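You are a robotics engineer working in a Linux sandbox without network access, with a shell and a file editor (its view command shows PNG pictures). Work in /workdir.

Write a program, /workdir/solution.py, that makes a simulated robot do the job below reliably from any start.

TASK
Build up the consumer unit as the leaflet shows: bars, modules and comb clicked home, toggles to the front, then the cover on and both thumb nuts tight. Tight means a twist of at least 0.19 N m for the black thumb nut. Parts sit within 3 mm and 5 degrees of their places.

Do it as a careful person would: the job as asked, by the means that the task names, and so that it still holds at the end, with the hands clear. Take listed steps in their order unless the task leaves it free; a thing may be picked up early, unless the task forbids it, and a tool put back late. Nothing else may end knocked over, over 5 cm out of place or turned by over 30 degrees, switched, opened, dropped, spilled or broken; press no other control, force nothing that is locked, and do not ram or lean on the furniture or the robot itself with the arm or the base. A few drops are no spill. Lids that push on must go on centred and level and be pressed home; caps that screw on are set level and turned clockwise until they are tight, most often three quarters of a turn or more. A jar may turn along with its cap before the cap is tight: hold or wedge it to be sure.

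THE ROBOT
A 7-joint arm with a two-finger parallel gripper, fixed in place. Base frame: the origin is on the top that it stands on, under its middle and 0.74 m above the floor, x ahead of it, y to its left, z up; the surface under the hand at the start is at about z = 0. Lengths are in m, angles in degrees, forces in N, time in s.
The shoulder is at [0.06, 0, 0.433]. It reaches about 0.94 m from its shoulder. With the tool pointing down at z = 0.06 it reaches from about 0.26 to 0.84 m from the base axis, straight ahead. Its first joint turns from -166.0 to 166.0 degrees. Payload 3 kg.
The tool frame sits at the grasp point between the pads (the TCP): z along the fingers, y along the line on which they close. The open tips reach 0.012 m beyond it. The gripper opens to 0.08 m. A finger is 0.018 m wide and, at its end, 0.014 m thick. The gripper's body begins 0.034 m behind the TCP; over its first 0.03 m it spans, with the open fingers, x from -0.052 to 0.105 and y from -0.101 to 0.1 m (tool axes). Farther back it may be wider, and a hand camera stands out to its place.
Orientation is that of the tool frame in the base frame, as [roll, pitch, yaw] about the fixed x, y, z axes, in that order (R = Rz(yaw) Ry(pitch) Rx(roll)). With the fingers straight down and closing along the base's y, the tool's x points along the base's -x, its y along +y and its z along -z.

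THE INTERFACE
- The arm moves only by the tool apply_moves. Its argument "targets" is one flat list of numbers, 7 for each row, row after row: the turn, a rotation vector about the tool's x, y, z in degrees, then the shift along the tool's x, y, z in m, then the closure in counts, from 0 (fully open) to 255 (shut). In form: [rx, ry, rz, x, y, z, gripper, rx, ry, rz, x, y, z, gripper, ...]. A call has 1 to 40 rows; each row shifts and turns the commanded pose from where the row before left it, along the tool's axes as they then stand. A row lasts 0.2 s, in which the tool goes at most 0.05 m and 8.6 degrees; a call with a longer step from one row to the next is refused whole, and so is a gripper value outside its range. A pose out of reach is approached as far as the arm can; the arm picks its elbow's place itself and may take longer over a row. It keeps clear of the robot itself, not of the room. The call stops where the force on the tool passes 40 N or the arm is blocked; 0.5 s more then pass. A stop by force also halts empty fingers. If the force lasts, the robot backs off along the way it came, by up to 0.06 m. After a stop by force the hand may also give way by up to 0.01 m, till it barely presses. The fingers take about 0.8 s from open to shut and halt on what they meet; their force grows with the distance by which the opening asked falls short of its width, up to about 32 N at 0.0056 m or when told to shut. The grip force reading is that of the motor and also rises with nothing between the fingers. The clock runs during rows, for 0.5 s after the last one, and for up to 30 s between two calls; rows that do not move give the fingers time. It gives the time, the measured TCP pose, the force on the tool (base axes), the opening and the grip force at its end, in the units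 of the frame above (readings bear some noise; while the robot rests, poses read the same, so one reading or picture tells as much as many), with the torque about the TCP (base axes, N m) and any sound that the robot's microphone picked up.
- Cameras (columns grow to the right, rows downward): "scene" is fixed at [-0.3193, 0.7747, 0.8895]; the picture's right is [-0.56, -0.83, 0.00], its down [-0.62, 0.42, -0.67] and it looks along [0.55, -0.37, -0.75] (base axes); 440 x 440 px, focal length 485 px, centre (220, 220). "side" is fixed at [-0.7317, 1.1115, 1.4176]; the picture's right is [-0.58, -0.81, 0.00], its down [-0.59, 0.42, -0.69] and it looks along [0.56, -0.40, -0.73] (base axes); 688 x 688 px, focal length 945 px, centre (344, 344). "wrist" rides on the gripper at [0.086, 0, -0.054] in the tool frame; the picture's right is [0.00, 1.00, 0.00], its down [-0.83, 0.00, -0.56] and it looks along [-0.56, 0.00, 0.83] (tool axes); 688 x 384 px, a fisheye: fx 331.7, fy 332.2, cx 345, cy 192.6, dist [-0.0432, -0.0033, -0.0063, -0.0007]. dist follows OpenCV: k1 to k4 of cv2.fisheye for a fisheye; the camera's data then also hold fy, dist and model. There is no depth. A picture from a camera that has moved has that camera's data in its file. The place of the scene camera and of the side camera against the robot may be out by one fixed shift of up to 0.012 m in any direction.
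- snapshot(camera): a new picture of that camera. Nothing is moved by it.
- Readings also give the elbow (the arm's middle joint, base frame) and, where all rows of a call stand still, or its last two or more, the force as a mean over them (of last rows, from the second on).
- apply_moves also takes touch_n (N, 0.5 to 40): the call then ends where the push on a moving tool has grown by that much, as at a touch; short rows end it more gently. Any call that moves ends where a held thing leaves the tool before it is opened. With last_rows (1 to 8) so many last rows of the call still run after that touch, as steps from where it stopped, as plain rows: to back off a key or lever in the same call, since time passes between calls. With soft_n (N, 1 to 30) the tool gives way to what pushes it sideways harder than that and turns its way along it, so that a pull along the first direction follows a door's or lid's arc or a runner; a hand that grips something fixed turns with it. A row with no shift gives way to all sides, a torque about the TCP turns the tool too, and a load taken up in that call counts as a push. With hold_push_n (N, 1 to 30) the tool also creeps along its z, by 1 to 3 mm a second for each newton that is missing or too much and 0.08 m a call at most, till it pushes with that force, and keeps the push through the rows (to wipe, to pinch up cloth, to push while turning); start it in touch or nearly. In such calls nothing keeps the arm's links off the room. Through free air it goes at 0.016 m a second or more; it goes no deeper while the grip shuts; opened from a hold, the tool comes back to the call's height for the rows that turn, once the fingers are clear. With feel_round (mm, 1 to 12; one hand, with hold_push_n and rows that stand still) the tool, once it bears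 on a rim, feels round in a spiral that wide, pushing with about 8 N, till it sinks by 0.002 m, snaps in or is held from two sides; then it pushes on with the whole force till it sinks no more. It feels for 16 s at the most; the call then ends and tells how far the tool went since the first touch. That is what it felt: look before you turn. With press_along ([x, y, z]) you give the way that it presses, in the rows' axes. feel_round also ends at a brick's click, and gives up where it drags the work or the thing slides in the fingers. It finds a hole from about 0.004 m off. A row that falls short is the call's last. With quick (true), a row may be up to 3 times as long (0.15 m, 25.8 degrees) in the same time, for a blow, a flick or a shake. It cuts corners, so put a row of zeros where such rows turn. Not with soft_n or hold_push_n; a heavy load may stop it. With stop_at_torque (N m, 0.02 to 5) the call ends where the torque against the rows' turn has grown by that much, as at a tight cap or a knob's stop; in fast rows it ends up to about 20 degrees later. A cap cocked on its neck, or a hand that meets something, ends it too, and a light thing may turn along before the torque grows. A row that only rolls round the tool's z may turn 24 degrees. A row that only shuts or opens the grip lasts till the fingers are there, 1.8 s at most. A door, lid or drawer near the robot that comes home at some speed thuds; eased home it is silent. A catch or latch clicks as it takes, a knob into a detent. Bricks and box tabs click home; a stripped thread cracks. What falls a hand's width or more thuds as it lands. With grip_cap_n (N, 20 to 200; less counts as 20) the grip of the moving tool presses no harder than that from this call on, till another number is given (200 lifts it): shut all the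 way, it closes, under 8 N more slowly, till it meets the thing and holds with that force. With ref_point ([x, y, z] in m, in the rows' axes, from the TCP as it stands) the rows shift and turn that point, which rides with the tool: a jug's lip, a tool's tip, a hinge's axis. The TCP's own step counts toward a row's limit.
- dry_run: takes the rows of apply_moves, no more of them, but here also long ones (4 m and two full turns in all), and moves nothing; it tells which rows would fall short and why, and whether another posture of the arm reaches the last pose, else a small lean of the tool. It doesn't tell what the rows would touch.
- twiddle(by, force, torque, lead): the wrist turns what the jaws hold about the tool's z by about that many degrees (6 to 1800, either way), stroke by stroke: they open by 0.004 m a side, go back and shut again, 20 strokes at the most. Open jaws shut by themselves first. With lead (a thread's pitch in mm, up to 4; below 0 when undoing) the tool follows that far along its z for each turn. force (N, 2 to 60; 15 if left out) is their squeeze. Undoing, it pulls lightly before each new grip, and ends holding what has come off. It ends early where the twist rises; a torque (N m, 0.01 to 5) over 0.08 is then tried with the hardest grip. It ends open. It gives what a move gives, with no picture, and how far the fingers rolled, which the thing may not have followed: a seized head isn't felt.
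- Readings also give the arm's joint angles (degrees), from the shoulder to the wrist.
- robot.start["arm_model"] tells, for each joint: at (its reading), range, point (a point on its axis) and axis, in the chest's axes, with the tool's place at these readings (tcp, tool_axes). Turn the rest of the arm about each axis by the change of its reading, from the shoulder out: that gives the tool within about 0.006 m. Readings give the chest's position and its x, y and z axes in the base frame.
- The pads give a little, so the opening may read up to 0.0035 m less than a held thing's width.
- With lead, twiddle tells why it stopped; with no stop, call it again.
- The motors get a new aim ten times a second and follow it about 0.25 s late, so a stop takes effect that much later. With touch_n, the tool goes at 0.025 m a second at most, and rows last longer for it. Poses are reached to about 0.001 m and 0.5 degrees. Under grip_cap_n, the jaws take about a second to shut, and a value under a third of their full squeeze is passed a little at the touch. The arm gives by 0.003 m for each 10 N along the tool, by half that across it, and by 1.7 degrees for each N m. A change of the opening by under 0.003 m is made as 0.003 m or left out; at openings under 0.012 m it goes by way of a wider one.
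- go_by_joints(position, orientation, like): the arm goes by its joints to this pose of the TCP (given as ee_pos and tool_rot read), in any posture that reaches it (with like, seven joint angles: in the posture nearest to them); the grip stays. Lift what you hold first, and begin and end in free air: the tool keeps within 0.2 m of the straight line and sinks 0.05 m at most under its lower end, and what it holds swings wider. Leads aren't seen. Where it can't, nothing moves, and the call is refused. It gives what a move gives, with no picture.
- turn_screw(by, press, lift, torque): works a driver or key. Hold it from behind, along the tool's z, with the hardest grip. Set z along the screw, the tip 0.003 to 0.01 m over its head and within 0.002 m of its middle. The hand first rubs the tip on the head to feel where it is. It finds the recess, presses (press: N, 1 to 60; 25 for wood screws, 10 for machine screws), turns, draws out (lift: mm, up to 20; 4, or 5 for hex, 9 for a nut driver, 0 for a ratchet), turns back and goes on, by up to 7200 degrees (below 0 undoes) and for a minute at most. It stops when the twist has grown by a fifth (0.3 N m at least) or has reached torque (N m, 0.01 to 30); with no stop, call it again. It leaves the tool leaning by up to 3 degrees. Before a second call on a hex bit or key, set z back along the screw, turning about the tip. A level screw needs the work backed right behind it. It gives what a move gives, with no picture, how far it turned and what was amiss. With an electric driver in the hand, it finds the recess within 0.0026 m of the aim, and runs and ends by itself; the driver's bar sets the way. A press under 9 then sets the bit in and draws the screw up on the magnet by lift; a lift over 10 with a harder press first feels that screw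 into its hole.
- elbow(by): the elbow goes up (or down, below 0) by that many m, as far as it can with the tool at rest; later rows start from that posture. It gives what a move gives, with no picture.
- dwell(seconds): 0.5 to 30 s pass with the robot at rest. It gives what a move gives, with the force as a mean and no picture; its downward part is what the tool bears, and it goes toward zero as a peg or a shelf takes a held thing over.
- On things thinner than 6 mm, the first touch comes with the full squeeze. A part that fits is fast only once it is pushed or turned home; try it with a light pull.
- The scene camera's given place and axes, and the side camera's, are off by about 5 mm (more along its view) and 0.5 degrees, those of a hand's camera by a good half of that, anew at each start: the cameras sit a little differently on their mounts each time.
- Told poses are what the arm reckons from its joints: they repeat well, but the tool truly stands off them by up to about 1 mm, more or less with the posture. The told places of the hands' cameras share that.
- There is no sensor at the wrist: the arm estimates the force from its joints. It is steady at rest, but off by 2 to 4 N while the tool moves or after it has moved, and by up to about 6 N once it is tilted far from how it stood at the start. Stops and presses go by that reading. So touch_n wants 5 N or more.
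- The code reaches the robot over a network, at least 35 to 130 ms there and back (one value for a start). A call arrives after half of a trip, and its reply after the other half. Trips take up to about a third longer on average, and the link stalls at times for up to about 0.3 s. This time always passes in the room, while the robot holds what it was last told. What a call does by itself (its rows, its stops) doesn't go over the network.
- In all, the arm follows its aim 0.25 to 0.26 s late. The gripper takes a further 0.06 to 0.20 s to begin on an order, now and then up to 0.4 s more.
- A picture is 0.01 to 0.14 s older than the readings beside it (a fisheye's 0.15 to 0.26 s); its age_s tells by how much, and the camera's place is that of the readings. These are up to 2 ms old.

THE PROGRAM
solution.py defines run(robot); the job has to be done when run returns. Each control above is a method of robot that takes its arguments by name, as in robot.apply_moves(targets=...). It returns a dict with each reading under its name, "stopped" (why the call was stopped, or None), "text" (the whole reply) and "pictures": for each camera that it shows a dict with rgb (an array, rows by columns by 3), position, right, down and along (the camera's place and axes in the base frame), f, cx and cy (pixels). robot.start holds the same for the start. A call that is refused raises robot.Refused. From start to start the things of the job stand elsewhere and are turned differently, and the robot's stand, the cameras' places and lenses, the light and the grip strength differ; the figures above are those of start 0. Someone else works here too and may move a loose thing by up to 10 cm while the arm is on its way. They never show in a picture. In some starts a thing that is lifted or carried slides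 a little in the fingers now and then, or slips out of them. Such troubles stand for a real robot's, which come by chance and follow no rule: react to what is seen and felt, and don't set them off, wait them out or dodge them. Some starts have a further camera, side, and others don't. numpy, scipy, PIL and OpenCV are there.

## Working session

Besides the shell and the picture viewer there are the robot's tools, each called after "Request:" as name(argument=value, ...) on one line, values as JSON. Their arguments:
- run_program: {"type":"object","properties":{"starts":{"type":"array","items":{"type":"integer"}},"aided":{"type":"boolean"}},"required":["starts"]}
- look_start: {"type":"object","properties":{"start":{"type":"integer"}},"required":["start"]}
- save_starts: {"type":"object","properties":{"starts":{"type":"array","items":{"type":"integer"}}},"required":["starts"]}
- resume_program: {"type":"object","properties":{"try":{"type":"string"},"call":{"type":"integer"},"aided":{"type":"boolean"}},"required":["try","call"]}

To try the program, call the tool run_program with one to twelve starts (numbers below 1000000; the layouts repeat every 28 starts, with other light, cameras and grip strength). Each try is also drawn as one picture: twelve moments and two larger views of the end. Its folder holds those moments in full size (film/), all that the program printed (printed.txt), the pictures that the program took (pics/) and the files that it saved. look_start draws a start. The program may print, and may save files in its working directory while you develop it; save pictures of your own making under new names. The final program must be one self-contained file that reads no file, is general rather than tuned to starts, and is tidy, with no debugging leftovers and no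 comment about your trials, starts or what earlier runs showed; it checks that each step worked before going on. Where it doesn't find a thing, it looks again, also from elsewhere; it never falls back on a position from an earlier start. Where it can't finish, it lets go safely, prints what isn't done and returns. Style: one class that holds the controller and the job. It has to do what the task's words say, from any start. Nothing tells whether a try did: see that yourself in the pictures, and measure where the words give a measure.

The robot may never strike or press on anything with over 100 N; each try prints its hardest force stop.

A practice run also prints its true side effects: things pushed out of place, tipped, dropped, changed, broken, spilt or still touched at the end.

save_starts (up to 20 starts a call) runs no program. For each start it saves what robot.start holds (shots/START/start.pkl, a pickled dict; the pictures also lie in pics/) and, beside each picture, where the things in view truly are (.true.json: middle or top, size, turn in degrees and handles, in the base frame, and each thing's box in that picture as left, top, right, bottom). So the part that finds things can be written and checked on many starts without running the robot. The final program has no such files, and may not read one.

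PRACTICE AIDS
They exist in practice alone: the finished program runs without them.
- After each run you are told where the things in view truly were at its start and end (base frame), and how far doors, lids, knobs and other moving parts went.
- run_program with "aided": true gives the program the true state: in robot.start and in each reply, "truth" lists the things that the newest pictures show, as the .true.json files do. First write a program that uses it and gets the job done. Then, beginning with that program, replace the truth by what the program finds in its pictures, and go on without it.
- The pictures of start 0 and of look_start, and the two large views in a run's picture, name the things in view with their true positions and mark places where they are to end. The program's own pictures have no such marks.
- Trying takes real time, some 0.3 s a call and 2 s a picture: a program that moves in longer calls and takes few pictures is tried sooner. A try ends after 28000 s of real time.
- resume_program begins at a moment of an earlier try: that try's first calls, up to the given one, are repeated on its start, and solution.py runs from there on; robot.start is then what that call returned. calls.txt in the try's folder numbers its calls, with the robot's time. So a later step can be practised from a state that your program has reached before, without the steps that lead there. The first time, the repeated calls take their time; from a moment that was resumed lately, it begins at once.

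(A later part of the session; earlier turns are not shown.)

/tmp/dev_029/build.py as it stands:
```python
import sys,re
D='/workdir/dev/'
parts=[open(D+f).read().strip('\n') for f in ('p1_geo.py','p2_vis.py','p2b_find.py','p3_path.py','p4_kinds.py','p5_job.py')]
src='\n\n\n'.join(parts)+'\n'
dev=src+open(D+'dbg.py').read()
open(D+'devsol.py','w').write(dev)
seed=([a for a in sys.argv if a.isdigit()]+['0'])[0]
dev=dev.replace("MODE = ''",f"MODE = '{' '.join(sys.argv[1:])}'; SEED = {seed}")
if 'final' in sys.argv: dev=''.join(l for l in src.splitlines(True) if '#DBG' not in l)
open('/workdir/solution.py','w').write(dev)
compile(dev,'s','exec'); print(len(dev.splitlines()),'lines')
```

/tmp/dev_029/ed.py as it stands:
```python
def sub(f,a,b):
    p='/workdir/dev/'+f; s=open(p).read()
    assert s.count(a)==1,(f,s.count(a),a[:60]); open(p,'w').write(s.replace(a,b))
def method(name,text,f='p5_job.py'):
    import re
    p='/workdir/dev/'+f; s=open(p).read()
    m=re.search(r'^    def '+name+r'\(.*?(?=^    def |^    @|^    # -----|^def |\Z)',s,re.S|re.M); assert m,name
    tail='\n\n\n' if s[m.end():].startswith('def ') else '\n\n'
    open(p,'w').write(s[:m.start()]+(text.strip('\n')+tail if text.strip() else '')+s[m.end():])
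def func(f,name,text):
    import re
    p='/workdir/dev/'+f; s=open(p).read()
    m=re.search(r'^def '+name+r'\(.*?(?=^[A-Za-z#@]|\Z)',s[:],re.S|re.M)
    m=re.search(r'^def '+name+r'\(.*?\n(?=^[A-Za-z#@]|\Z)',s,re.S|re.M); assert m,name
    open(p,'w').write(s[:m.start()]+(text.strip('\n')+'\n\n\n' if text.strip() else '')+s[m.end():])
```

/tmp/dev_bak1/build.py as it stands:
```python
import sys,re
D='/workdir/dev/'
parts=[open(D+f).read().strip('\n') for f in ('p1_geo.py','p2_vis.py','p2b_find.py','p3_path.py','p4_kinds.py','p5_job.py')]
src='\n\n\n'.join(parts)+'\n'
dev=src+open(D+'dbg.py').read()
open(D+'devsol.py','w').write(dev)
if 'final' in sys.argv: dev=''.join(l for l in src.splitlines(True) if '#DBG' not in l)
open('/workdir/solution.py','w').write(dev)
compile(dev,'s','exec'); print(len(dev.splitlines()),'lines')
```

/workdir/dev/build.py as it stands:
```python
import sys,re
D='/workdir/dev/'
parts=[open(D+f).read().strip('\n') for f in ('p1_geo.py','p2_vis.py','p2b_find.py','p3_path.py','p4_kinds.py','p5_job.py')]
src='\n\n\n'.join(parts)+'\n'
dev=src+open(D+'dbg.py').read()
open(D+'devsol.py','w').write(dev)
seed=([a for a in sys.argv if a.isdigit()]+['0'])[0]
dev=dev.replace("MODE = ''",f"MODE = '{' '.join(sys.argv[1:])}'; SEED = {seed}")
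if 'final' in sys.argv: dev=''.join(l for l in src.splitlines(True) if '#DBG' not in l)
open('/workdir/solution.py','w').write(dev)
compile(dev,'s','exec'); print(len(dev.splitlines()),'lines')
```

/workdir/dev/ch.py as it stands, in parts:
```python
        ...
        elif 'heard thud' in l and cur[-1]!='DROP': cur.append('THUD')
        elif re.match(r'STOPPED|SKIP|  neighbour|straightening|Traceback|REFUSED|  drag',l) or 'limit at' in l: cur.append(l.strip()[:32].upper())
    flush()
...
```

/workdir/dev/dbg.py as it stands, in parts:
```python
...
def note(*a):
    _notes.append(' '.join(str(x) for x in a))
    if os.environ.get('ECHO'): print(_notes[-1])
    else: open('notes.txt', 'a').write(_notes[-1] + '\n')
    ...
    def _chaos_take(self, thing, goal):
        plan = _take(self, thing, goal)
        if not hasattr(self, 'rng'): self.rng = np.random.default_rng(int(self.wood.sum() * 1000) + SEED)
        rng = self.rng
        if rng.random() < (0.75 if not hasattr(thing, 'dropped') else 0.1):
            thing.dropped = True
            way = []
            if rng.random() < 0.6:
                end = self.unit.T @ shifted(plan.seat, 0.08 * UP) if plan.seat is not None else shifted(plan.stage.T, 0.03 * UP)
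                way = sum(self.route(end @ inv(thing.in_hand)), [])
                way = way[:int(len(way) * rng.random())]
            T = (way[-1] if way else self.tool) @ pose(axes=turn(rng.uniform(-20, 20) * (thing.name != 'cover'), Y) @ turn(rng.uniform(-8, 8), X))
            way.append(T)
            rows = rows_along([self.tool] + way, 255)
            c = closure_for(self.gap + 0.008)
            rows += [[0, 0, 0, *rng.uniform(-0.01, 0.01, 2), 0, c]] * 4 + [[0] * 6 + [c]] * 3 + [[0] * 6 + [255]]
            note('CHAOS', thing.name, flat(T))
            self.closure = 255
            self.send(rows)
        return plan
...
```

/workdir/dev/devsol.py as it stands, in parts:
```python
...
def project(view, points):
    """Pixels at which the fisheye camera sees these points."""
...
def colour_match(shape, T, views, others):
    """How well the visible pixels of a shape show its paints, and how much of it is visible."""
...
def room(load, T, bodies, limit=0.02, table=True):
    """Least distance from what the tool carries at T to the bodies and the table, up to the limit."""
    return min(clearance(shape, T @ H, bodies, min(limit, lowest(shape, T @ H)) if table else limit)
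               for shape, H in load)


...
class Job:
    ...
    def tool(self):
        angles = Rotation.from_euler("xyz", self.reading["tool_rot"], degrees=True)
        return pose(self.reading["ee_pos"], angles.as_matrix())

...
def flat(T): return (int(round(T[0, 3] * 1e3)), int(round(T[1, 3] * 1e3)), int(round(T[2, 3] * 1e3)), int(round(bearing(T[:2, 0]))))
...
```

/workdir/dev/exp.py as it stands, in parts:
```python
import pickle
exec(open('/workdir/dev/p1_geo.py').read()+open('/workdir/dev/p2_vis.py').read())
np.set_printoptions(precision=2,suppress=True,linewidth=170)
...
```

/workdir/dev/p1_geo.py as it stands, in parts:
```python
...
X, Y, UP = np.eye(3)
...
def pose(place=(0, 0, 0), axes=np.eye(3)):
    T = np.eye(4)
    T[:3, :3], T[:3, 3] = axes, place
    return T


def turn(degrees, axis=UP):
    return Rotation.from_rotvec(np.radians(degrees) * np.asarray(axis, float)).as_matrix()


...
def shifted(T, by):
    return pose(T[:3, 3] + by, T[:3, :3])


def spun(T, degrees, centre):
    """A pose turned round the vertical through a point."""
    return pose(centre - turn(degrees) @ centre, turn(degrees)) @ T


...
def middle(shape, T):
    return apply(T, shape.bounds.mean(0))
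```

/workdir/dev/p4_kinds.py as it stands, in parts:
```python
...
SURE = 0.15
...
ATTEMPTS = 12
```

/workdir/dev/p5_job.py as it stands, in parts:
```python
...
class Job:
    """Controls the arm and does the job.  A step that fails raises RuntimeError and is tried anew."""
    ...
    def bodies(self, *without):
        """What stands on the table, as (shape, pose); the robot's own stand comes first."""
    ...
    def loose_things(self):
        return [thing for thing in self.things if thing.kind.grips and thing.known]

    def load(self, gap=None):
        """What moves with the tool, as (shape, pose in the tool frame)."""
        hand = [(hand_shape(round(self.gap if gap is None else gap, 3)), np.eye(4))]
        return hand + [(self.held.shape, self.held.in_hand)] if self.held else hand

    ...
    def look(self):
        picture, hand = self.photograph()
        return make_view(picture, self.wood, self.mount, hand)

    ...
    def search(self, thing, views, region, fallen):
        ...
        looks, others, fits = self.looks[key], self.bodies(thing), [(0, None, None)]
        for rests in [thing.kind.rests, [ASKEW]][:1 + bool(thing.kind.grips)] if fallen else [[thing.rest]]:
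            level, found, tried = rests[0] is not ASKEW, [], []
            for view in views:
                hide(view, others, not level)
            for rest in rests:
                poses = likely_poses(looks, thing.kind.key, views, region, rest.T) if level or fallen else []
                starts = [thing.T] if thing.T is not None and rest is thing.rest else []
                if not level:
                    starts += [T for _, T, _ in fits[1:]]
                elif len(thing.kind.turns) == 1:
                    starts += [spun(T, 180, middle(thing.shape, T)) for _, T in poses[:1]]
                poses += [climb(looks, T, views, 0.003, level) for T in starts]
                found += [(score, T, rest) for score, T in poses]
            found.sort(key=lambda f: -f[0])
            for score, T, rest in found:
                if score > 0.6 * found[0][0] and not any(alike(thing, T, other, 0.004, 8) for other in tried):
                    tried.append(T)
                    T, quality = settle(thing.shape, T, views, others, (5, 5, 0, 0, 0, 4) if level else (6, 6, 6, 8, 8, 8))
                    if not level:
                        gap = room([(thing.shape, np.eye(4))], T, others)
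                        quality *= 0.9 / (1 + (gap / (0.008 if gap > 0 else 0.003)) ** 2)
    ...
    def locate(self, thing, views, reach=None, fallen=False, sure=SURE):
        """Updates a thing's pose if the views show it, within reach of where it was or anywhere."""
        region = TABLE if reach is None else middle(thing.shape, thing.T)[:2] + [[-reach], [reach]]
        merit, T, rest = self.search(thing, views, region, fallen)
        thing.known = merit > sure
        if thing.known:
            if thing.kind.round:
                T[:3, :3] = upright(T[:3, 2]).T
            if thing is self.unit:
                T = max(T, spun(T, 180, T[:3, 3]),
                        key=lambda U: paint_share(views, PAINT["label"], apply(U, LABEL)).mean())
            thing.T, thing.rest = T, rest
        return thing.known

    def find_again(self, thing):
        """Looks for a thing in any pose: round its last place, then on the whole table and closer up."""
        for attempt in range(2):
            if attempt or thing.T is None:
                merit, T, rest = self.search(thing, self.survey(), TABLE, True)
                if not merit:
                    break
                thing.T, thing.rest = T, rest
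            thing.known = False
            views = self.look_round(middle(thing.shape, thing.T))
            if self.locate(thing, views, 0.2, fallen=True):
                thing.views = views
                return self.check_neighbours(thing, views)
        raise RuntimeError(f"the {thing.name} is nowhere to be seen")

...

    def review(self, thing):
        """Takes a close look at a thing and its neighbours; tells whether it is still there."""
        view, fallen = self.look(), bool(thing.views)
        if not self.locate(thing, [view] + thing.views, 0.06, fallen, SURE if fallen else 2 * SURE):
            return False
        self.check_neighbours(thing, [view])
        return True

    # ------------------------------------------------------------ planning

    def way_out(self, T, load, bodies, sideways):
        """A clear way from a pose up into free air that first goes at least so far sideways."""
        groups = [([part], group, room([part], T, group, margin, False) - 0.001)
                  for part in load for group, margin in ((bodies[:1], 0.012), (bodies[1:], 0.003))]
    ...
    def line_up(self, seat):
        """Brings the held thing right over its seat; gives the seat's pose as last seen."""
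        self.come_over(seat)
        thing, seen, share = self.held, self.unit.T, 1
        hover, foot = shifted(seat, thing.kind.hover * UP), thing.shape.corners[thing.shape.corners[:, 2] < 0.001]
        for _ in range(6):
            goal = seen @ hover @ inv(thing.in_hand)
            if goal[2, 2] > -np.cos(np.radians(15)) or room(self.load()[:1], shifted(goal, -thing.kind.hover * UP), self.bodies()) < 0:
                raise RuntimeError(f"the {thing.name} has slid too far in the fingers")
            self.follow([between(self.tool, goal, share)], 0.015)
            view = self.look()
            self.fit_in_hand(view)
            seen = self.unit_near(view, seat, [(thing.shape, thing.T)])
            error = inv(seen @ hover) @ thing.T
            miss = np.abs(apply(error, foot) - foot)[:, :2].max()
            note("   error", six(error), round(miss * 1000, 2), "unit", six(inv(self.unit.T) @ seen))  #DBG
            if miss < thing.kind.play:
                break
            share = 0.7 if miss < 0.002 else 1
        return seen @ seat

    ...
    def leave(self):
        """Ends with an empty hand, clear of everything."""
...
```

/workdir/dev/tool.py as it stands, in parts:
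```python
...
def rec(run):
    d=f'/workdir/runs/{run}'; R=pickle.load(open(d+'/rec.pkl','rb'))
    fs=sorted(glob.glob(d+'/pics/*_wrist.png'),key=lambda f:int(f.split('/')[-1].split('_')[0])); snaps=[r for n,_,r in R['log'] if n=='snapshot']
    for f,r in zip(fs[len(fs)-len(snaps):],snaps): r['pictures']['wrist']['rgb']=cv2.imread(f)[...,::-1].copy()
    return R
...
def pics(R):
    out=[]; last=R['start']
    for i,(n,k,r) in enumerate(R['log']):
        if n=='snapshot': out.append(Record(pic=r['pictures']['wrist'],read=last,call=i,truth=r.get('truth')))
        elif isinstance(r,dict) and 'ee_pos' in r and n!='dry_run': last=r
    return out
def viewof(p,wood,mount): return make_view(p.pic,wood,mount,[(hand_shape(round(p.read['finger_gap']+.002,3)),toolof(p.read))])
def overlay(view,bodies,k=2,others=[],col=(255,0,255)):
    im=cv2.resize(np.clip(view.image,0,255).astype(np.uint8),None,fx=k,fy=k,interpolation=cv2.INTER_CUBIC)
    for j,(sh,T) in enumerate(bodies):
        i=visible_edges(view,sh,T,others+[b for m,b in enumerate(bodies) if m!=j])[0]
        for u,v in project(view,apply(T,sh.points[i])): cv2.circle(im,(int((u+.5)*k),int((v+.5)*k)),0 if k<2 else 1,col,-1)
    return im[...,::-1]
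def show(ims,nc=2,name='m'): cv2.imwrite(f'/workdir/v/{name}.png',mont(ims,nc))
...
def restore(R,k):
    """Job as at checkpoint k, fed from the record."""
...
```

View /workdir/start0/pics/000_side.png

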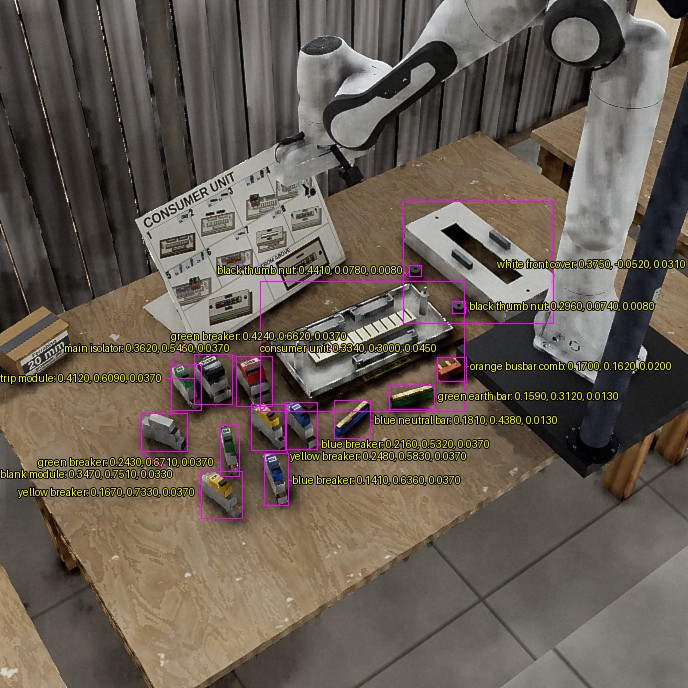

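```bash
cd /workdir && grep -n "== ('main isolator', (-90, 0, 25)) 1" -A42 runs/031_start43/notes.txt | cut -c1-200; grep -n "slid too far" -B16 runs/031_start11/notes.txt | cut -c1-200
```

```text
112:== ('main isolator', (-90, 0, 25)) 1 270.5 [15.8, 33.4, -3.8, 120.9, 5.3, 25.4, -60.7]
113-   call 140 cpu 55
114-   [pic 37 ]
115-   [pic 38 ]
116-   [pic 39 ]
117-  search main isolator [(0.58, (635, 129, 0, -108), 0, 0), (0.52, (635, 129, -1, -108), 0, 3), (0.34, (636, 128, 0, 72), 0, 0)]
118-  plan main isolator -0.32 [ 0.59 12.61  0.06 59.59 -0.    0.  ] 0.06 seat [ 0.  0. 20.] [ 0.  0. 20.]
119-   [pic 40 ]
120-  search main isolator [(0.27, (642, 79, 0, -106), 0, 0), (0.25, (635, 129, 0, -108), 0, 0), (0.23, (642, 79, -1, -106), 0, 3)]
121-  plan main isolator -0.31 [ 0.59  7.68  0.06 66.58  0.    0.  ] 0.06 seat [ 0.  0. 20.] [ 0.  0. 20.]
122-   [pic 41 ]
123-  search main isolator [(0.34, (635, 129, 0, -108), 0, 0), (0.29, (635, 128, -1, -108), 0, 3), (0.26, (642, 78, 0, -106), 0, 0)]
124-  plan main isolator -0.32 [ 0.59 12.61  0.06 59.61 -0.    0.  ] 0.06 seat [ 0.  0. 20.] [ 0.  0. 20.]
125-   [pic 42 ]
126-  search main isolator [(0.27, (642, 79, 0, -106), 0, 0), (0.25, (635, 129, 0, -108), 0, 0), (0.24, (642, 79, 0, -106), 0, 3)]
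127-  plan main isolator -0.31 [ 0.59  7.68  0.06 66.55  0.    0.  ] 0.06 seat [ 0.  0. 20.] [ 0.  0. 20.]
128-   [pic 43 ]
129-  search main isolator [(0.34, (635, 129, 0, -108), 0, 0), (0.29, (635, 129, -1, -108), 0, 3), (0.26, (643, 79, 0, -106), 0, 0)]
130-  plan main isolator -0.32 [ 0.59 12.61  0.06 59.71  0.    0.  ] 0.06 seat [ 0.  0. 20.] [ 0.  0. 20.]
131-   [pic 44 ]
132-  search main isolator [(0.27, (642, 78, 0, -106), 0, 0), (0.25, (635, 129, 0, -108), 0, 0), (0.24, (642, 78, 0, -106), 0, 3)]
133-  plan main isolator -0.31 [ 0.59  7.65  0.06 66.6   0.    0.  ] 0.06 seat [ 0.  0. 20.] [ 0.  0. 20.]
134-   [pic 45 ]
135-  search main isolator [(0.34, (635, 129, 0, -108), 0, 0), (0.29, (635, 128, -1, -108), 0, 3), (0.26, (643, 79, 0, -106), 0, 0)]
136-  plan main isolator -0.32 [ 0.59 12.61  0.06 59.71  0.    0.  ] 0.06 seat [ 0.  0. 20.] [ 0.  0. 20.]
137-   [pic 46 ]
138-  search main isolator [(0.27, (643, 78, 0, -106), 0, 0), (0.25, (635, 129, 0, -108), 0, 0), (0.24, (642, 78, 0, -106), 0, 3)]
139-SETBACK the main isolator does not stay in sight
140-== ('main isolator', (-90, 0, 25)) 2 426.4 [16.5, 37.3, -3.6, 116.5, 5.2, 26.2, -63.5]
141-   call 180 cpu 182
142-   [pic 47 ]
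143-   [pic 48 ]
144-   [pic 49 ]
145-  search main isolator [(0.6, (642, 79, 0, -106), 0, 0), (0.52, (643, 79, -1, -106), 0, 3), (0.44, (643, 79, -1, -106), 0, 3)]
146-  plan main isolator -0.31 [ 0.59  7.71  0.06 66.62  0.    0.  ] 0.06 seat [ 0.  0. 20.] [ 0.  0. 20.]
147-   [pic 50 ]
148-  search main isolator [(0.65, (642, 79, 0, -106), 0, 0), (0.56, (642, 79, -1, -106), 0, 3), (0.33, (644, 78, 0, 74), 0, 0)]
149-  plan main isolator -1.31 [ 0.59  7.69  0.06 66.41  0.    0.  ] 0.06 seat [ 0.  0. 20.] [ 0.  0. 20.]
150-   [pic 51 ]
151-   in hand [ 0.27  0.32 -0.    0.09 -0.44 -0.04] 0.73 
152-   unit [-0.29 -0.01 -0.   -0.   -0.   -0.18] 0.74
153-   [pic 52 ]
154-   in hand [-0.19 -0.05  0.07 -0.11  0.24 -0.09] 0.77 
314-   seated [-0.74 -0.92  0.32 -0.2   0.11 -0.02] 0.86
315-== ('thumb nut', (-150, 0, 74.8)) 0 624.0 [-10.3, 21.4, -1.5, 144.2, 2.6, 14.5, -59.2]
316-   call 388 cpu 76
317-  plan thumb nut -0.36 [  0.4  -91.43   0.01  46.34  -0.     0.  ] 0.041 seat [ 0.  0. 20.] [ 0.  0. 20.]
318-   [pic 87 ]
319-  search thumb nut [(0.68, (50, -399, 0, -133), 0, 0)]
320-  plan thumb nut -1.36 [  0.4  -91.42   0.01  46.42  -0.     0.  ] 0.041 seat [ 0.  0. 20.] [ 0.  0. 20.]
321-   [pic 88 ]
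322-   in hand [-0.36 -0.03  0.65 -0.04 -1.3  -0.01] 0.7 
323-   unit [ 0.78 -0.15 -0.    0.   -0.   -0.44] 0.66
324-   [pic 89 ]
325-   in hand [-0.6   0.13 -0.08 -0.07 -0.15  0.01] 0.72 
326-   error [-1.79  0.69 -0.18  0.46 -0.41  0.29] 1.83 unit [-0.7   0.14  0.69  0.53 -0.31  0.12]
327-   [pic 90 ]
328-   in hand [ 0.38  0.    0.19 -0.01 -0.29  0.  ] 0.72 
329-   error [-0.9   0.72 -0.    0.11 -0.05 -0.1 ] 0.92 unit [-1.13  0.34  0.57  0.53 -0.29  0.1 ]
330:SETBACK the thumb nut has slid too far in the fingers
```

```bash
cd /workdir && cp -r dev /tmp/dev_031 && cat > /tmp/e.py <<'E'
exec(open('/workdir/dev/ed.py').read())
method('check_neighbours','''
    def is_gone(self, thing, views):
        """Whether the views show a thing's place without it."""
        match, visible = colour_match(thing.shape, thing.T, views, self.bodies(thing))
        note("  gone", thing.name, round(match, 2), round(visible, 2)) if visible > 0.6 and match < 0.15 else 0  #DBG
        return visible > 0.6 and match < 0.15

    def check_neighbours(self, thing, views):
        """Looks for those of a thing's neighbours that no longer show in their places."""
        place = middle(thing.shape, thing.T)
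        for other in self.loose_things():
            if other is not thing and norm(middle(other.shape, other.T) - place) < 0.15 and self.is_gone(other, views):
                with suppress(RuntimeError):
                    self.find_again(other)
''')
method('review','''
    def review(self, thing):
        """Takes a close look at a thing and its neighbours; tells whether it is still there."""
        view, place = self.look(), middle(thing.shape, thing.T)
        if thing.views:
            there = (not self.is_gone(thing, [view]) and self.locate(thing, [view] + thing.views, 0.06, fallen=True)
                     and norm(middle(thing.shape, thing.T) - place) < 0.015)
        else:
            there = self.locate(thing, [view], 0.06, sure=2 * SURE)
        if there:
            self.check_neighbours(thing, [view])
        return there
''')
sub('p5_job.py','''            if goal[2, 2] > -np.cos(np.radians(15)) or room(self.load()[:1], shifted(goal, -thing.kind.hover * UP), self.bodies()) < 0:
''','''            lowered = shifted(goal, (0.004 * thing.kind.round - thing.kind.hover) * UP)
            if goal[2, 2] > -np.cos(np.radians(15)) or room(self.load()[:1], lowered, self.bodies()) < 0:
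''')
sub('p5_job.py','''                if not level:
                    starts += [T for _, T, _ in fits[1:]]
                elif len(thing.kind.turns) == 1:
                    starts += [spun(T, 180, middle(thing.shape, T)) for _, T in poses[:1]]
''','''                if not level:
                    starts += [T for _, T, _ in fits[1:]]
                    starts += [reversed_pose(thing.shape, T, axis) for _, T in poses[:1] for axis in T[:3, :3].T]
                elif len(thing.kind.turns) == 1:
                    starts += [reversed_pose(thing.shape, T) for _, T in poses[:1]]
''')
sub('p5_job.py','''T = max(T, spun(T, 180, T[:3, 3]),''','''T = max(T, reversed_pose(thing.shape, T),''')
func('p1_geo.py','spun','')
open('/workdir/dev/p1_geo.py','a').write('''
def reversed_pose(shape, T, axis=UP):
    """A shape's pose after half a turn round an axis through its middle."""
    centre, axes = middle(shape, T), turn(180, axis)
    return pose(centre - axes @ centre, axes) @ T
''')
s=open('/workdir/dev/dbg.py').read()
s=s.replace("way = way[:int(len(way) * rng.random())]","way = way[:int(len(way) * rng.random() * (0.35 if rng.random() < 0.7 else 0.9))]")
s+='''    ATTEMPTS = 7
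    _fit0 = Job.fit
    def _fit_skip(self, step):
        try: _fit0(self, step)
        except RuntimeError as e:
            note('SKIP', e); print('SKIP', e)
            with suppress(RuntimeError): self.leave()
    Job.fit = _fit_skip
    print = lambda *a, _p=print: None if 'no longer in the hand' in str(a[0]) else _p(*a)
'''
open('/workdir/dev/dbg.py','w').write(s)
E
python3 /tmp/e.py; grep -n "spun" dev/p*.py; tail -12 dev/p1_geo.py; sed -i 's/|  neighbour|/|  gone|/' dev/ch.py; python3 dev/build.py; python3 dev/ch.py 029_start48 | grep thumb | cut -c1-600
```

```text
    return apply(T, shape.points)[:, 2].min()


def middle(shape, T):
    return apply(T, shape.bounds.mean(0))



def reversed_pose(shape, T, axis=UP):
    """A shape's pose after half a turn round an axis through its middle."""
    centre, axes = middle(shape, T), turn(180, axis)
    return pose(centre - axes @ centre, axes) @ T
1789 lines
cover@2477: thumb:g41/5>z0 DROP <p222 0.5 493,225,16 t180 r2> thumb:g41/10>z0 DROP <p229 0.47 226,27,16 t180 r2> thumb:g41/40>z16 DROP <p236 0.54 276,-105,61 t176 r3> g27/0>seat DROP <p243 0.37 494,-84,0 t0 r0> g27/0>seat
thumb nut@2820: !cannot get at ! <p253 0.5 493,227,16 t180 r2> !cannot get at ! <p256 0.53 493,226,16 t180 r2> !cannot get at ! <p259 0.52 493,227,16 t180 r2> !cannot get at ! <p262 0.55 493,227,16 t180 r2> !cannot get at ! <p265 0.54 493,227,16 t180 r2> !cannot get at ! <p268 0.53 493,227,16 t180 r2> !cannot get at ! <p271 0.52 493,227,16 t180 r2> !cannot get at ! <p274 0.54 493,227,16 t180 r2> !cannot get at ! <p277 0.52 493,227,16 t180 r2> !cannot get at ! <p280 0.52 493,227,16 t180 r2> !cannot get at ! <p283 0.52 493,227,16 t180 r2> !cannot get at ! STOPPED THE THUMB NUT COULD NOT 
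```

```bash
cd /workdir && python3 - <<'E'
import re
p='dev/p1_geo.py'; s=open(p).read(); s=re.sub(r'\n{4,}','\n\n\n',s); open(p,'w').write(s)
E
cat > /tmp/a.py <<'E'
exec(open('/workdir/dev/tool.py').read())
R=rec('029_start48'); P=pics(R)
k=max(i for i,s in enumerate(R['states']) if s['call']<P[234].call)
job=restore(R,k)
views=[viewof(p,job.wood,job.mount) for p in P[234:237]]
for t in job.things: print(t.name,flat(t.T),t.known)
th=[t for t in job.things if t.name=='thumb nut' and not t.known][0]
t0=time.time(); job.locate(th,views,0.2,fallen=True); print(time.time()-t0)
ims=[]
for v in views:
    u,w=(project(v,middle(th.shape,th.T))*6).astype(int)
    ims.append(overlay(v,[(th.shape,th.T)],6)[w-150:w+150,u-150:u+150])
for v in views:
    u,w=(project(v,middle(th.shape,th.T))*6).astype(int)
    ims.append((255*(overlay(v,[],6)[w-150:w+150,u-150:u+150]/255.)**.5).astype(np.uint8))
show(ims,3)
E
python3 /tmp/a.py
```

```text
unit (352, 283, 0, -92) True
cover (416, -80, 0, -172) True
leaflet (511, 325, 2, -92) True
thumb nut (493, 225, 16, 56) True
thumb nut (296, -70, 147, -47) False
  search thumb nut [(0.5, (277, -106, 41, -104), 6, 3), (0.48, (277, -106, 41, -140), 4, 3), (0.43, (71, 99, 13, -143), 90, 1)]
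3.685350179672241
```

View /workdir/v/m.png

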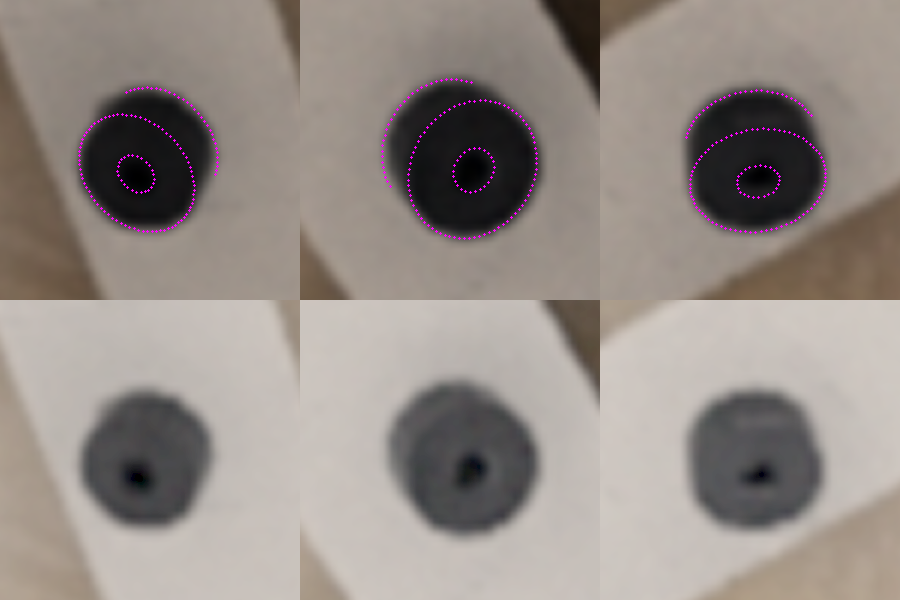

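```bash
cd /workdir && python3 dev/build.py chaos 1; df -h /workdir | tail -1; du -sh runs
```

```text
1788 lines
/dev/vda        252G  2.9G   79G   4% /
1.4G	runs
```

Request:
run_program(starts=[26,27,20,11,45])

```text
start 26: the program ran to its end; ended at 3266 s after 1510 calls; force stops 0; side effects: cu comb was dropped, not set down; cu yellow0 was dropped, not set down; cu green0 was dropped, not set down; cu cover was dropped, not set down; picture: runs/032_start26/film.png
truly, at the start (base frame, m): consumer unit middle [0.335, 0.299, 0.045], turned -89.0 degrees; white front cover middle [0.344, -0.106, 0.031], turned 3.0 degrees; main isolator middle [0.397, 0.542, 0.037], turned -76.0 degrees; trip module middle [0.393, 0.618, 0.037], turned -100.0 degrees; blue breaker middle [0.158, 0.52, 0.037], turned -101.0 degrees; blue breaker middle [0.119, 0.648, 0.037], turned -109.0 degrees; yellow breaker middle [0.167, 0.576, 0.037], turned -80.0 degrees; green breaker middle [0.255, 0.63, 0.037], turned -72.0 degrees; yellow breaker middle [0.19, 0.75, 0.037], turned -89.0 degrees; green breaker middle [0.366, 0.676, 0.037], turned -93.0 degrees; blank module middle [0.486, 0.675, 0.033], turned -82.0 degrees; blue neutral bar middle [0.092, 0.346, 0.013], turned -120.0 degrees; green earth bar middle [0.168, 0.319, 0.013], turned -55.0 degrees; orange busbar comb middle [0.176, 0.165, 0.02], turned -94.0 degrees; black thumb nut middle [0.309, 0.066, 0.008], turned -110.0 degrees; black thumb nut middle [0.407, 0.043, 0.008], turned -102.0 degrees
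truly, at the end (base frame, m): consumer unit middle [0.334, 0.298, 0.045], turned -89.0 degrees; white front cover middle [0.334, 0.299, 0.062], turned 91.0 degrees; main isolator middle [0.332, 0.389, 0.062], turned -89.0 degrees; trip module middle [0.333, 0.349, 0.062], turned -89.0 degrees; blue breaker middle [0.334, 0.318, 0.062], turned -89.0 degrees; blue breaker middle [0.334, 0.298, 0.062], turned -89.0 degrees; yellow breaker middle [0.335, 0.278, 0.062], turned -89.0 degrees; green breaker middle [0.335, 0.258, 0.062], turned -89.0 degrees; yellow breaker middle [0.335, 0.238, 0.062], turned -89.0 degrees; green breaker middle [0.335, 0.218, 0.062], turned -89.0 degrees; blank module middle [0.336, 0.198, 0.058], turned -89.0 degrees; blue neutral bar middle [0.393, 0.359, 0.043], turned -89.0 degrees; green earth bar middle [0.395, 0.239, 0.043], turned 91.0 degrees; orange busbar comb middle [0.288, 0.278, 0.05], turned -89.0 degrees; black thumb nut middle [0.309, 0.066, 0.008], turned -110.0 degrees; black thumb nut middle [0.336, 0.148, 0.083], turned 129.0 degrees
Setback: the hand stopped 19 mm and 0 degrees short.
Setback: the hand cannot get at the thumb nut.
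Setback: the hand cannot get at the thumb nut.
Setback: the hand cannot get at the thumb nut.
Setback: the hand cannot get at the thumb nut.
Setback: the hand cannot get at the thumb nut.
Setback: the hand cannot get at the thumb nut.
SKIP the thumb nut could not be fitted
Setback: the hand cannot get at the thumb nut.
Setback: the hand cannot get at the thumb nut.
Setback: there is no clear way for the hand.
Setback: the hand stopped 101 mm and 0 degrees short.
The consumer unit is built up.
time 3265.5 calls 1510 cpu 614 MB 476

start 27: the program ran to its end; ended at 3391 s after 1459 calls; force stops 1, the hardest at 40 N; side effects: cu main was dropped, not set down; cu trip was dropped, not set down; cu comb was dropped, not set down; picture: runs/032_start27/film.png
truly, at the start (base frame, m): consumer unit middle [0.363, 0.309, 0.045], turned -90.0 degrees; white front cover middle [0.38, -0.081, 0.031], turned 2.0 degrees; main isolator middle [0.351, 0.541, 0.037], turned -88.0 degrees; trip module middle [0.465, 0.605, 0.037], turned -65.0 degrees; blue breaker middle [0.245, 0.52, 0.037], turned -90.0 degrees; blue breaker middle [0.136, 0.577, 0.037], turned -86.0 degrees; yellow breaker middle [0.249, 0.582, 0.037], turned -84.0 degrees; green breaker middle [0.13, 0.52, 0.037], turned -78.0 degrees; yellow breaker middle [0.212, 0.704, 0.037], turned -65.0 degrees; green breaker middle [0.319, 0.639, 0.037], turned -86.0 degrees; blank module middle [0.33, 0.764, 0.033], turned -100.0 degrees; blue neutral bar middle [0.092, 0.344, 0.013], turned -92.0 degrees; green earth bar middle [0.214, 0.41, 0.013], turned -69.0 degrees; orange busbar comb middle [0.187, 0.16, 0.02], turned -84.0 degrees; black thumb nut middle [0.257, 0.092,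 0.008], turned -83.0 degrees; black thumb nut middle [0.446, 0.041, 0.008], turned -111.0 degrees
truly, at the end (base frame, m): consumer unit middle [0.363, 0.309, 0.045], turned -90.0 degrees; white front cover middle [0.363, 0.309, 0.062], turned 90.0 degrees; main isolator middle [0.362, 0.4, 0.062], turned -89.0 degrees; trip module middle [0.169, 0.01, 0.019], turned 136.0 degrees; blue breaker middle [0.363, 0.309, 0.062], turned -90.0 degrees; blue breaker middle [0.363, 0.329, 0.062], turned -90.0 degrees; yellow breaker middle [0.363, 0.289, 0.062], turned -90.0 degrees; green breaker middle [0.363, 0.269, 0.062], turned -90.0 degrees; yellow breaker middle [0.363, 0.249, 0.062], turned -90.0 degrees; green breaker middle [0.364, 0.229, 0.062], turned -90.0 degrees; blank module middle [0.364, 0.209, 0.058], turned -90.0 degrees; blue neutral bar middle [0.422, 0.37, 0.043], turned -89.0 degrees; green earth bar middle [0.423, 0.25, 0.043], turned -89.0 degrees; orange busbar comb middle [0.222, 0.27, 0.01], turned -92.0 degrees; black thumb nut middle [0.312, 0.155, 0.027], turned -31.0 degrees; black thumb nut middle [0.362, 0.459, 0.083], turned -113.0 degrees
Setback: the hand cannot get at the earth bar.
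Setback: the hand cannot get at the earth bar.
Setback: the hand cannot get at the earth bar.
Setback: there is no clear way for the hand.
Setback: the hand cannot get at the trip module.
Setback: the hand cannot get at the trip module.
Setback: the hand stopped 6 mm and 26 degrees short.
Setback: the hand stopped 18 mm and 5 degrees short.
SKIP the trip module could not be fitted
Setback: the hand cannot get at the comb.
Setback: the hand cannot get at the comb.
Setback: the hand cannot get at the comb.
Setback: the hand cannot get at the comb.
Setback: the hand cannot get at the comb.
SKIP the comb could not be fitted
Setback: the hand cannot get at the thumb nut.
Setback: the hand cannot get at the thumb nut.
Setback: the hand cannot get at the thumb nut.
Setback: the hand cannot get at the thumb nut.
Setback: the hand cannot get at the thumb nut.
Setback: the hand cannot get at the thumb nut.
Setback: the hand cannot get at the thumb nut.
SKIP the thumb nut could not be fitted
The consumer unit is built up.
time 3390.9 calls 1459 cpu 632 MB 431

start 20: the program ran to its end; ended at 2785 s after 1171 calls; force stops 0; side effects: none; picture: runs/032_start20/film.png
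truly, at the start (base frame, m): consumer unit middle [0.352, 0.282, 0.045], turned -92.0 degrees; white front cover middle [0.415, -0.079, 0.031], turned 8.0 degrees; main isolator middle [0.347, 0.525, 0.037], turned -89.0 degrees; trip module middle [0.406, 0.6, 0.037], turned -79.0 degrees; blue breaker middle [0.198, 0.527, 0.037], turned -79.0 degrees; blue breaker middle [0.219, 0.672, 0.037], turned -88.0 degrees; yellow breaker middle [0.282, 0.58, 0.037], turned -89.0 degrees; green breaker middle [0.121, 0.613, 0.037], turned -53.0 degrees; yellow breaker middle [0.243, 0.757, 0.037], turned -80.0 degrees; green breaker middle [0.305, 0.624, 0.037], turned -76.0 degrees; blank module middle [0.446, 0.732, 0.033], turned -118.0 degrees; blue neutral bar middle [0.134, 0.413, 0.013], turned -115.0 degrees; green earth bar middle [0.135, 0.283, 0.013], turned -91.0 degrees; orange busbar comb middle [0.175, 0.216, 0.02], turned -91.0 degrees; black thumb nut middle [0.287, 0.06, 0.008], turned -86.0 degrees; black thumb nut middle [0.389, 0.063, 0.008], turned -93.0 degrees
truly, at the end (base frame, m): consumer unit middle [0.351, 0.282, 0.045], turned -92.0 degrees; white front cover middle [0.35, 0.282, 0.062], turned 88.0 degrees; main isolator middle [0.354, 0.372, 0.062], turned -92.0 degrees; trip module middle [0.353, 0.332, 0.062], turned -92.0 degrees; blue breaker middle [0.352, 0.302, 0.062], turned -92.0 degrees; blue breaker middle [0.351, 0.282, 0.062], turned -92.0 degrees; yellow breaker middle [0.351, 0.262, 0.062], turned -92.0 degrees; green breaker middle [0.35, 0.242, 0.062], turned -92.0 degrees; yellow breaker middle [0.349, 0.222, 0.062], turned -92.0 degrees; green breaker middle [0.349, 0.202, 0.062], turned -92.0 degrees; blank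 module middle [0.348, 0.182, 0.058], turned -92.0 degrees; blue neutral bar middle [0.413, 0.34, 0.043], turned -92.0 degrees; green earth bar middle [0.409, 0.22, 0.043], turned 88.0 degrees; orange busbar comb middle [0.304, 0.264, 0.05], turned -92.0 degrees; black thumb nut middle [0.356, 0.432, 0.083], turned 68.0 degrees; black thumb nut middle [0.346, 0.132, 0.083], turned 68.0 degrees
Setback: the hand cannot get at the trip module.
Setback: the hand cannot get at the trip module.
Setback: the hand cannot get at the trip module.
Setback: the hand stopped 9 mm and 0 degrees short.
Setback: the hand cannot get at the thumb nut.
The consumer unit is built up.
time 2784.7 calls 1171 cpu 482 MB 458

start 11: the program ran to its end; ended at 2586 s after 1151 calls; force stops 0; side effects: none; picture: runs/032_start11/film.png
truly, at the start (base frame, m): consumer unit middle [0.466, -0.056, 0.045], turned -135.0 degrees; white front cover middle [0.221, -0.34, 0.031], turned -57.0 degrees; main isolator middle [0.709, 0.047, 0.037], turned -174.0 degrees; trip module middle [0.65, 0.155, 0.037], turned -105.0 degrees; blue breaker middle [0.584, 0.129, 0.037], turned -135.0 degrees; blue breaker middle [0.59, 0.361, 0.037], turned -119.0 degrees; yellow breaker middle [0.562, 0.228, 0.037], turned -131.0 degrees; green breaker middle [0.592, 0.274, 0.037], turned -144.0 degrees; yellow breaker middle [0.675, 0.361, 0.037], turned -138.0 degrees; green breaker middle [0.779, 0.095, 0.037], turned -109.0 degrees; blank module middle [0.782, 0.239, 0.033], turned -157.0 degrees; blue neutral bar middle [0.332, 0.118, 0.013], turned -138.0 degrees; green earth bar middle [0.406, 0.107, 0.013], turned -108.0 degrees; orange busbar comb middle [0.21, -0.001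, 0.02], turned -108.0 degrees; black thumb nut middle [0.298, -0.028, 0.008], turned -134.0 degrees; black thumb nut middle [0.23, -0.13, 0.008], turned -152.0 degrees
truly, at the end (base frame, m): consumer unit middle [0.466, -0.056, 0.045], turned -135.0 degrees; white front cover middle [0.466, -0.057, 0.062], turned 45.0 degrees; main isolator middle [0.53, 0.008, 0.062], turned -135.0 degrees; trip module middle [0.501, -0.02, 0.062], turned -135.0 degrees; blue breaker middle [0.48, -0.042, 0.062], turned -135.0 degrees; blue breaker middle [0.466, -0.056, 0.062], turned -135.0 degrees; yellow breaker middle [0.452, -0.071, 0.062], turned -135.0 degrees; green breaker middle [0.438, -0.085, 0.062], turned -135.0 degrees; yellow breaker middle [0.424, -0.099, 0.062], turned -135.0 degrees; green breaker middle [0.41, -0.113, 0.062], turned -135.0 degrees; blank module middle [0.395, -0.127, 0.058], turned -135.0 degrees; blue neutral bar middle [0.551, -0.056, 0.043], turned -135.0 degrees; green earth bar middle [0.466, -0.141, 0.043], turned 45.0 degrees; orange busbar comb middle [0.419, -0.037, 0.05], turned -135.0 degrees; black thumb nut middle [0.36, -0.162, 0.083], turned 141.0 degrees; black thumb nut middle [0.572, 0.05, 0.083], turned -95.0 degrees
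Setback: the hand cannot get at the blank module.
Setback: the hand cannot get at the blank module.
Setback: the hand cannot get at the blank module.
The consumer unit is built up.
time 2586.5 calls 1151 cpu 504 MB 400

start 45: the program ran to its end; ended at 2770 s after 1211 calls; force stops 0; side effects: none; picture: runs/032_start45/film.png
truly, at the start (base frame, m): consumer unit middle [0.294, -0.378, 0.045], turned 176.0 degrees; white front cover middle [-0.103, -0.316, 0.031], turned -89.0 degrees; main isolator middle [0.542, -0.35, 0.037], turned -179.0 degrees; trip module middle [0.607, -0.401, 0.037], turned -179.0 degrees; blue breaker middle [0.525, -0.222, 0.037], turned 165.0 degrees; blue breaker middle [0.575, -0.125, 0.037], turned 145.0 degrees; yellow breaker middle [0.58, -0.226, 0.037], turned -173.0 degrees; green breaker middle [0.647, -0.223, 0.037], turned -164.0 degrees; yellow breaker middle [0.729, -0.152, 0.037], turned 171.0 degrees; green breaker middle [0.66, -0.36, 0.037], turned -168.0 degrees; blank module middle [0.767, -0.363, 0.033], turned -176.0 degrees; blue neutral bar middle [0.349, -0.118, 0.013], turned -166.0 degrees; green earth bar middle [0.278, -0.231, 0.013], turned -171.0 degrees; orange busbar comb middle [0.207, -0.182, 0.02], turned -177.0 degrees; black thumb nut middle [0.021, -0.291, 0.008], turned -155.0 degrees; black thumb nut middle [0.038, -0.238, 0.008], turned -170.0 degrees
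truly, at the end (base frame, m): consumer unit middle [0.297, -0.377, 0.045], turned 176.0 degrees; white front cover middle [0.298, -0.378, 0.062], turned -4.0 degrees; main isolator middle [0.387, -0.383, 0.062], turned 176.0 degrees; trip module middle [0.347, -0.38, 0.062], turned 177.0 degrees; blue breaker middle [0.297, -0.378, 0.062], turned 176.0 degrees; blue breaker middle [0.317, -0.379, 0.062], turned 176.0 degrees; yellow breaker middle [0.277, -0.377, 0.062], turned 176.0 degrees; green breaker middle [0.257, -0.375, 0.062], turned 176.0 degrees; yellow breaker middle [0.237, -0.374, 0.062], turned 176.0 degrees; green breaker middle [0.218, -0.373, 0.062], turned 176.0 degrees; blank module middle [0.199, -0.372, 0.058], turned 176.0 degrees; blue neutral bar middle [0.353, -0.441, 0.043], turned 177.0 degrees; green earth bar middle [0.233, -0.434, 0.043], turned 177.0 degrees; orange busbar comb middle [0.28, -0.33, 0.05], turned 177.0 degrees; black thumb nut middle [0.147, -0.368, 0.083], turned 160.0 degrees; black thumb nut middle [0.447, -0.387, 0.083], turned 138.0 degrees
Setback: the fingers closed to 0 mm on the comb.
Setback: the hand cannot get at the thumb nut.
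The consumer unit is built up.
time 2770.3 calls 1211 cpu 540 MB 388
```

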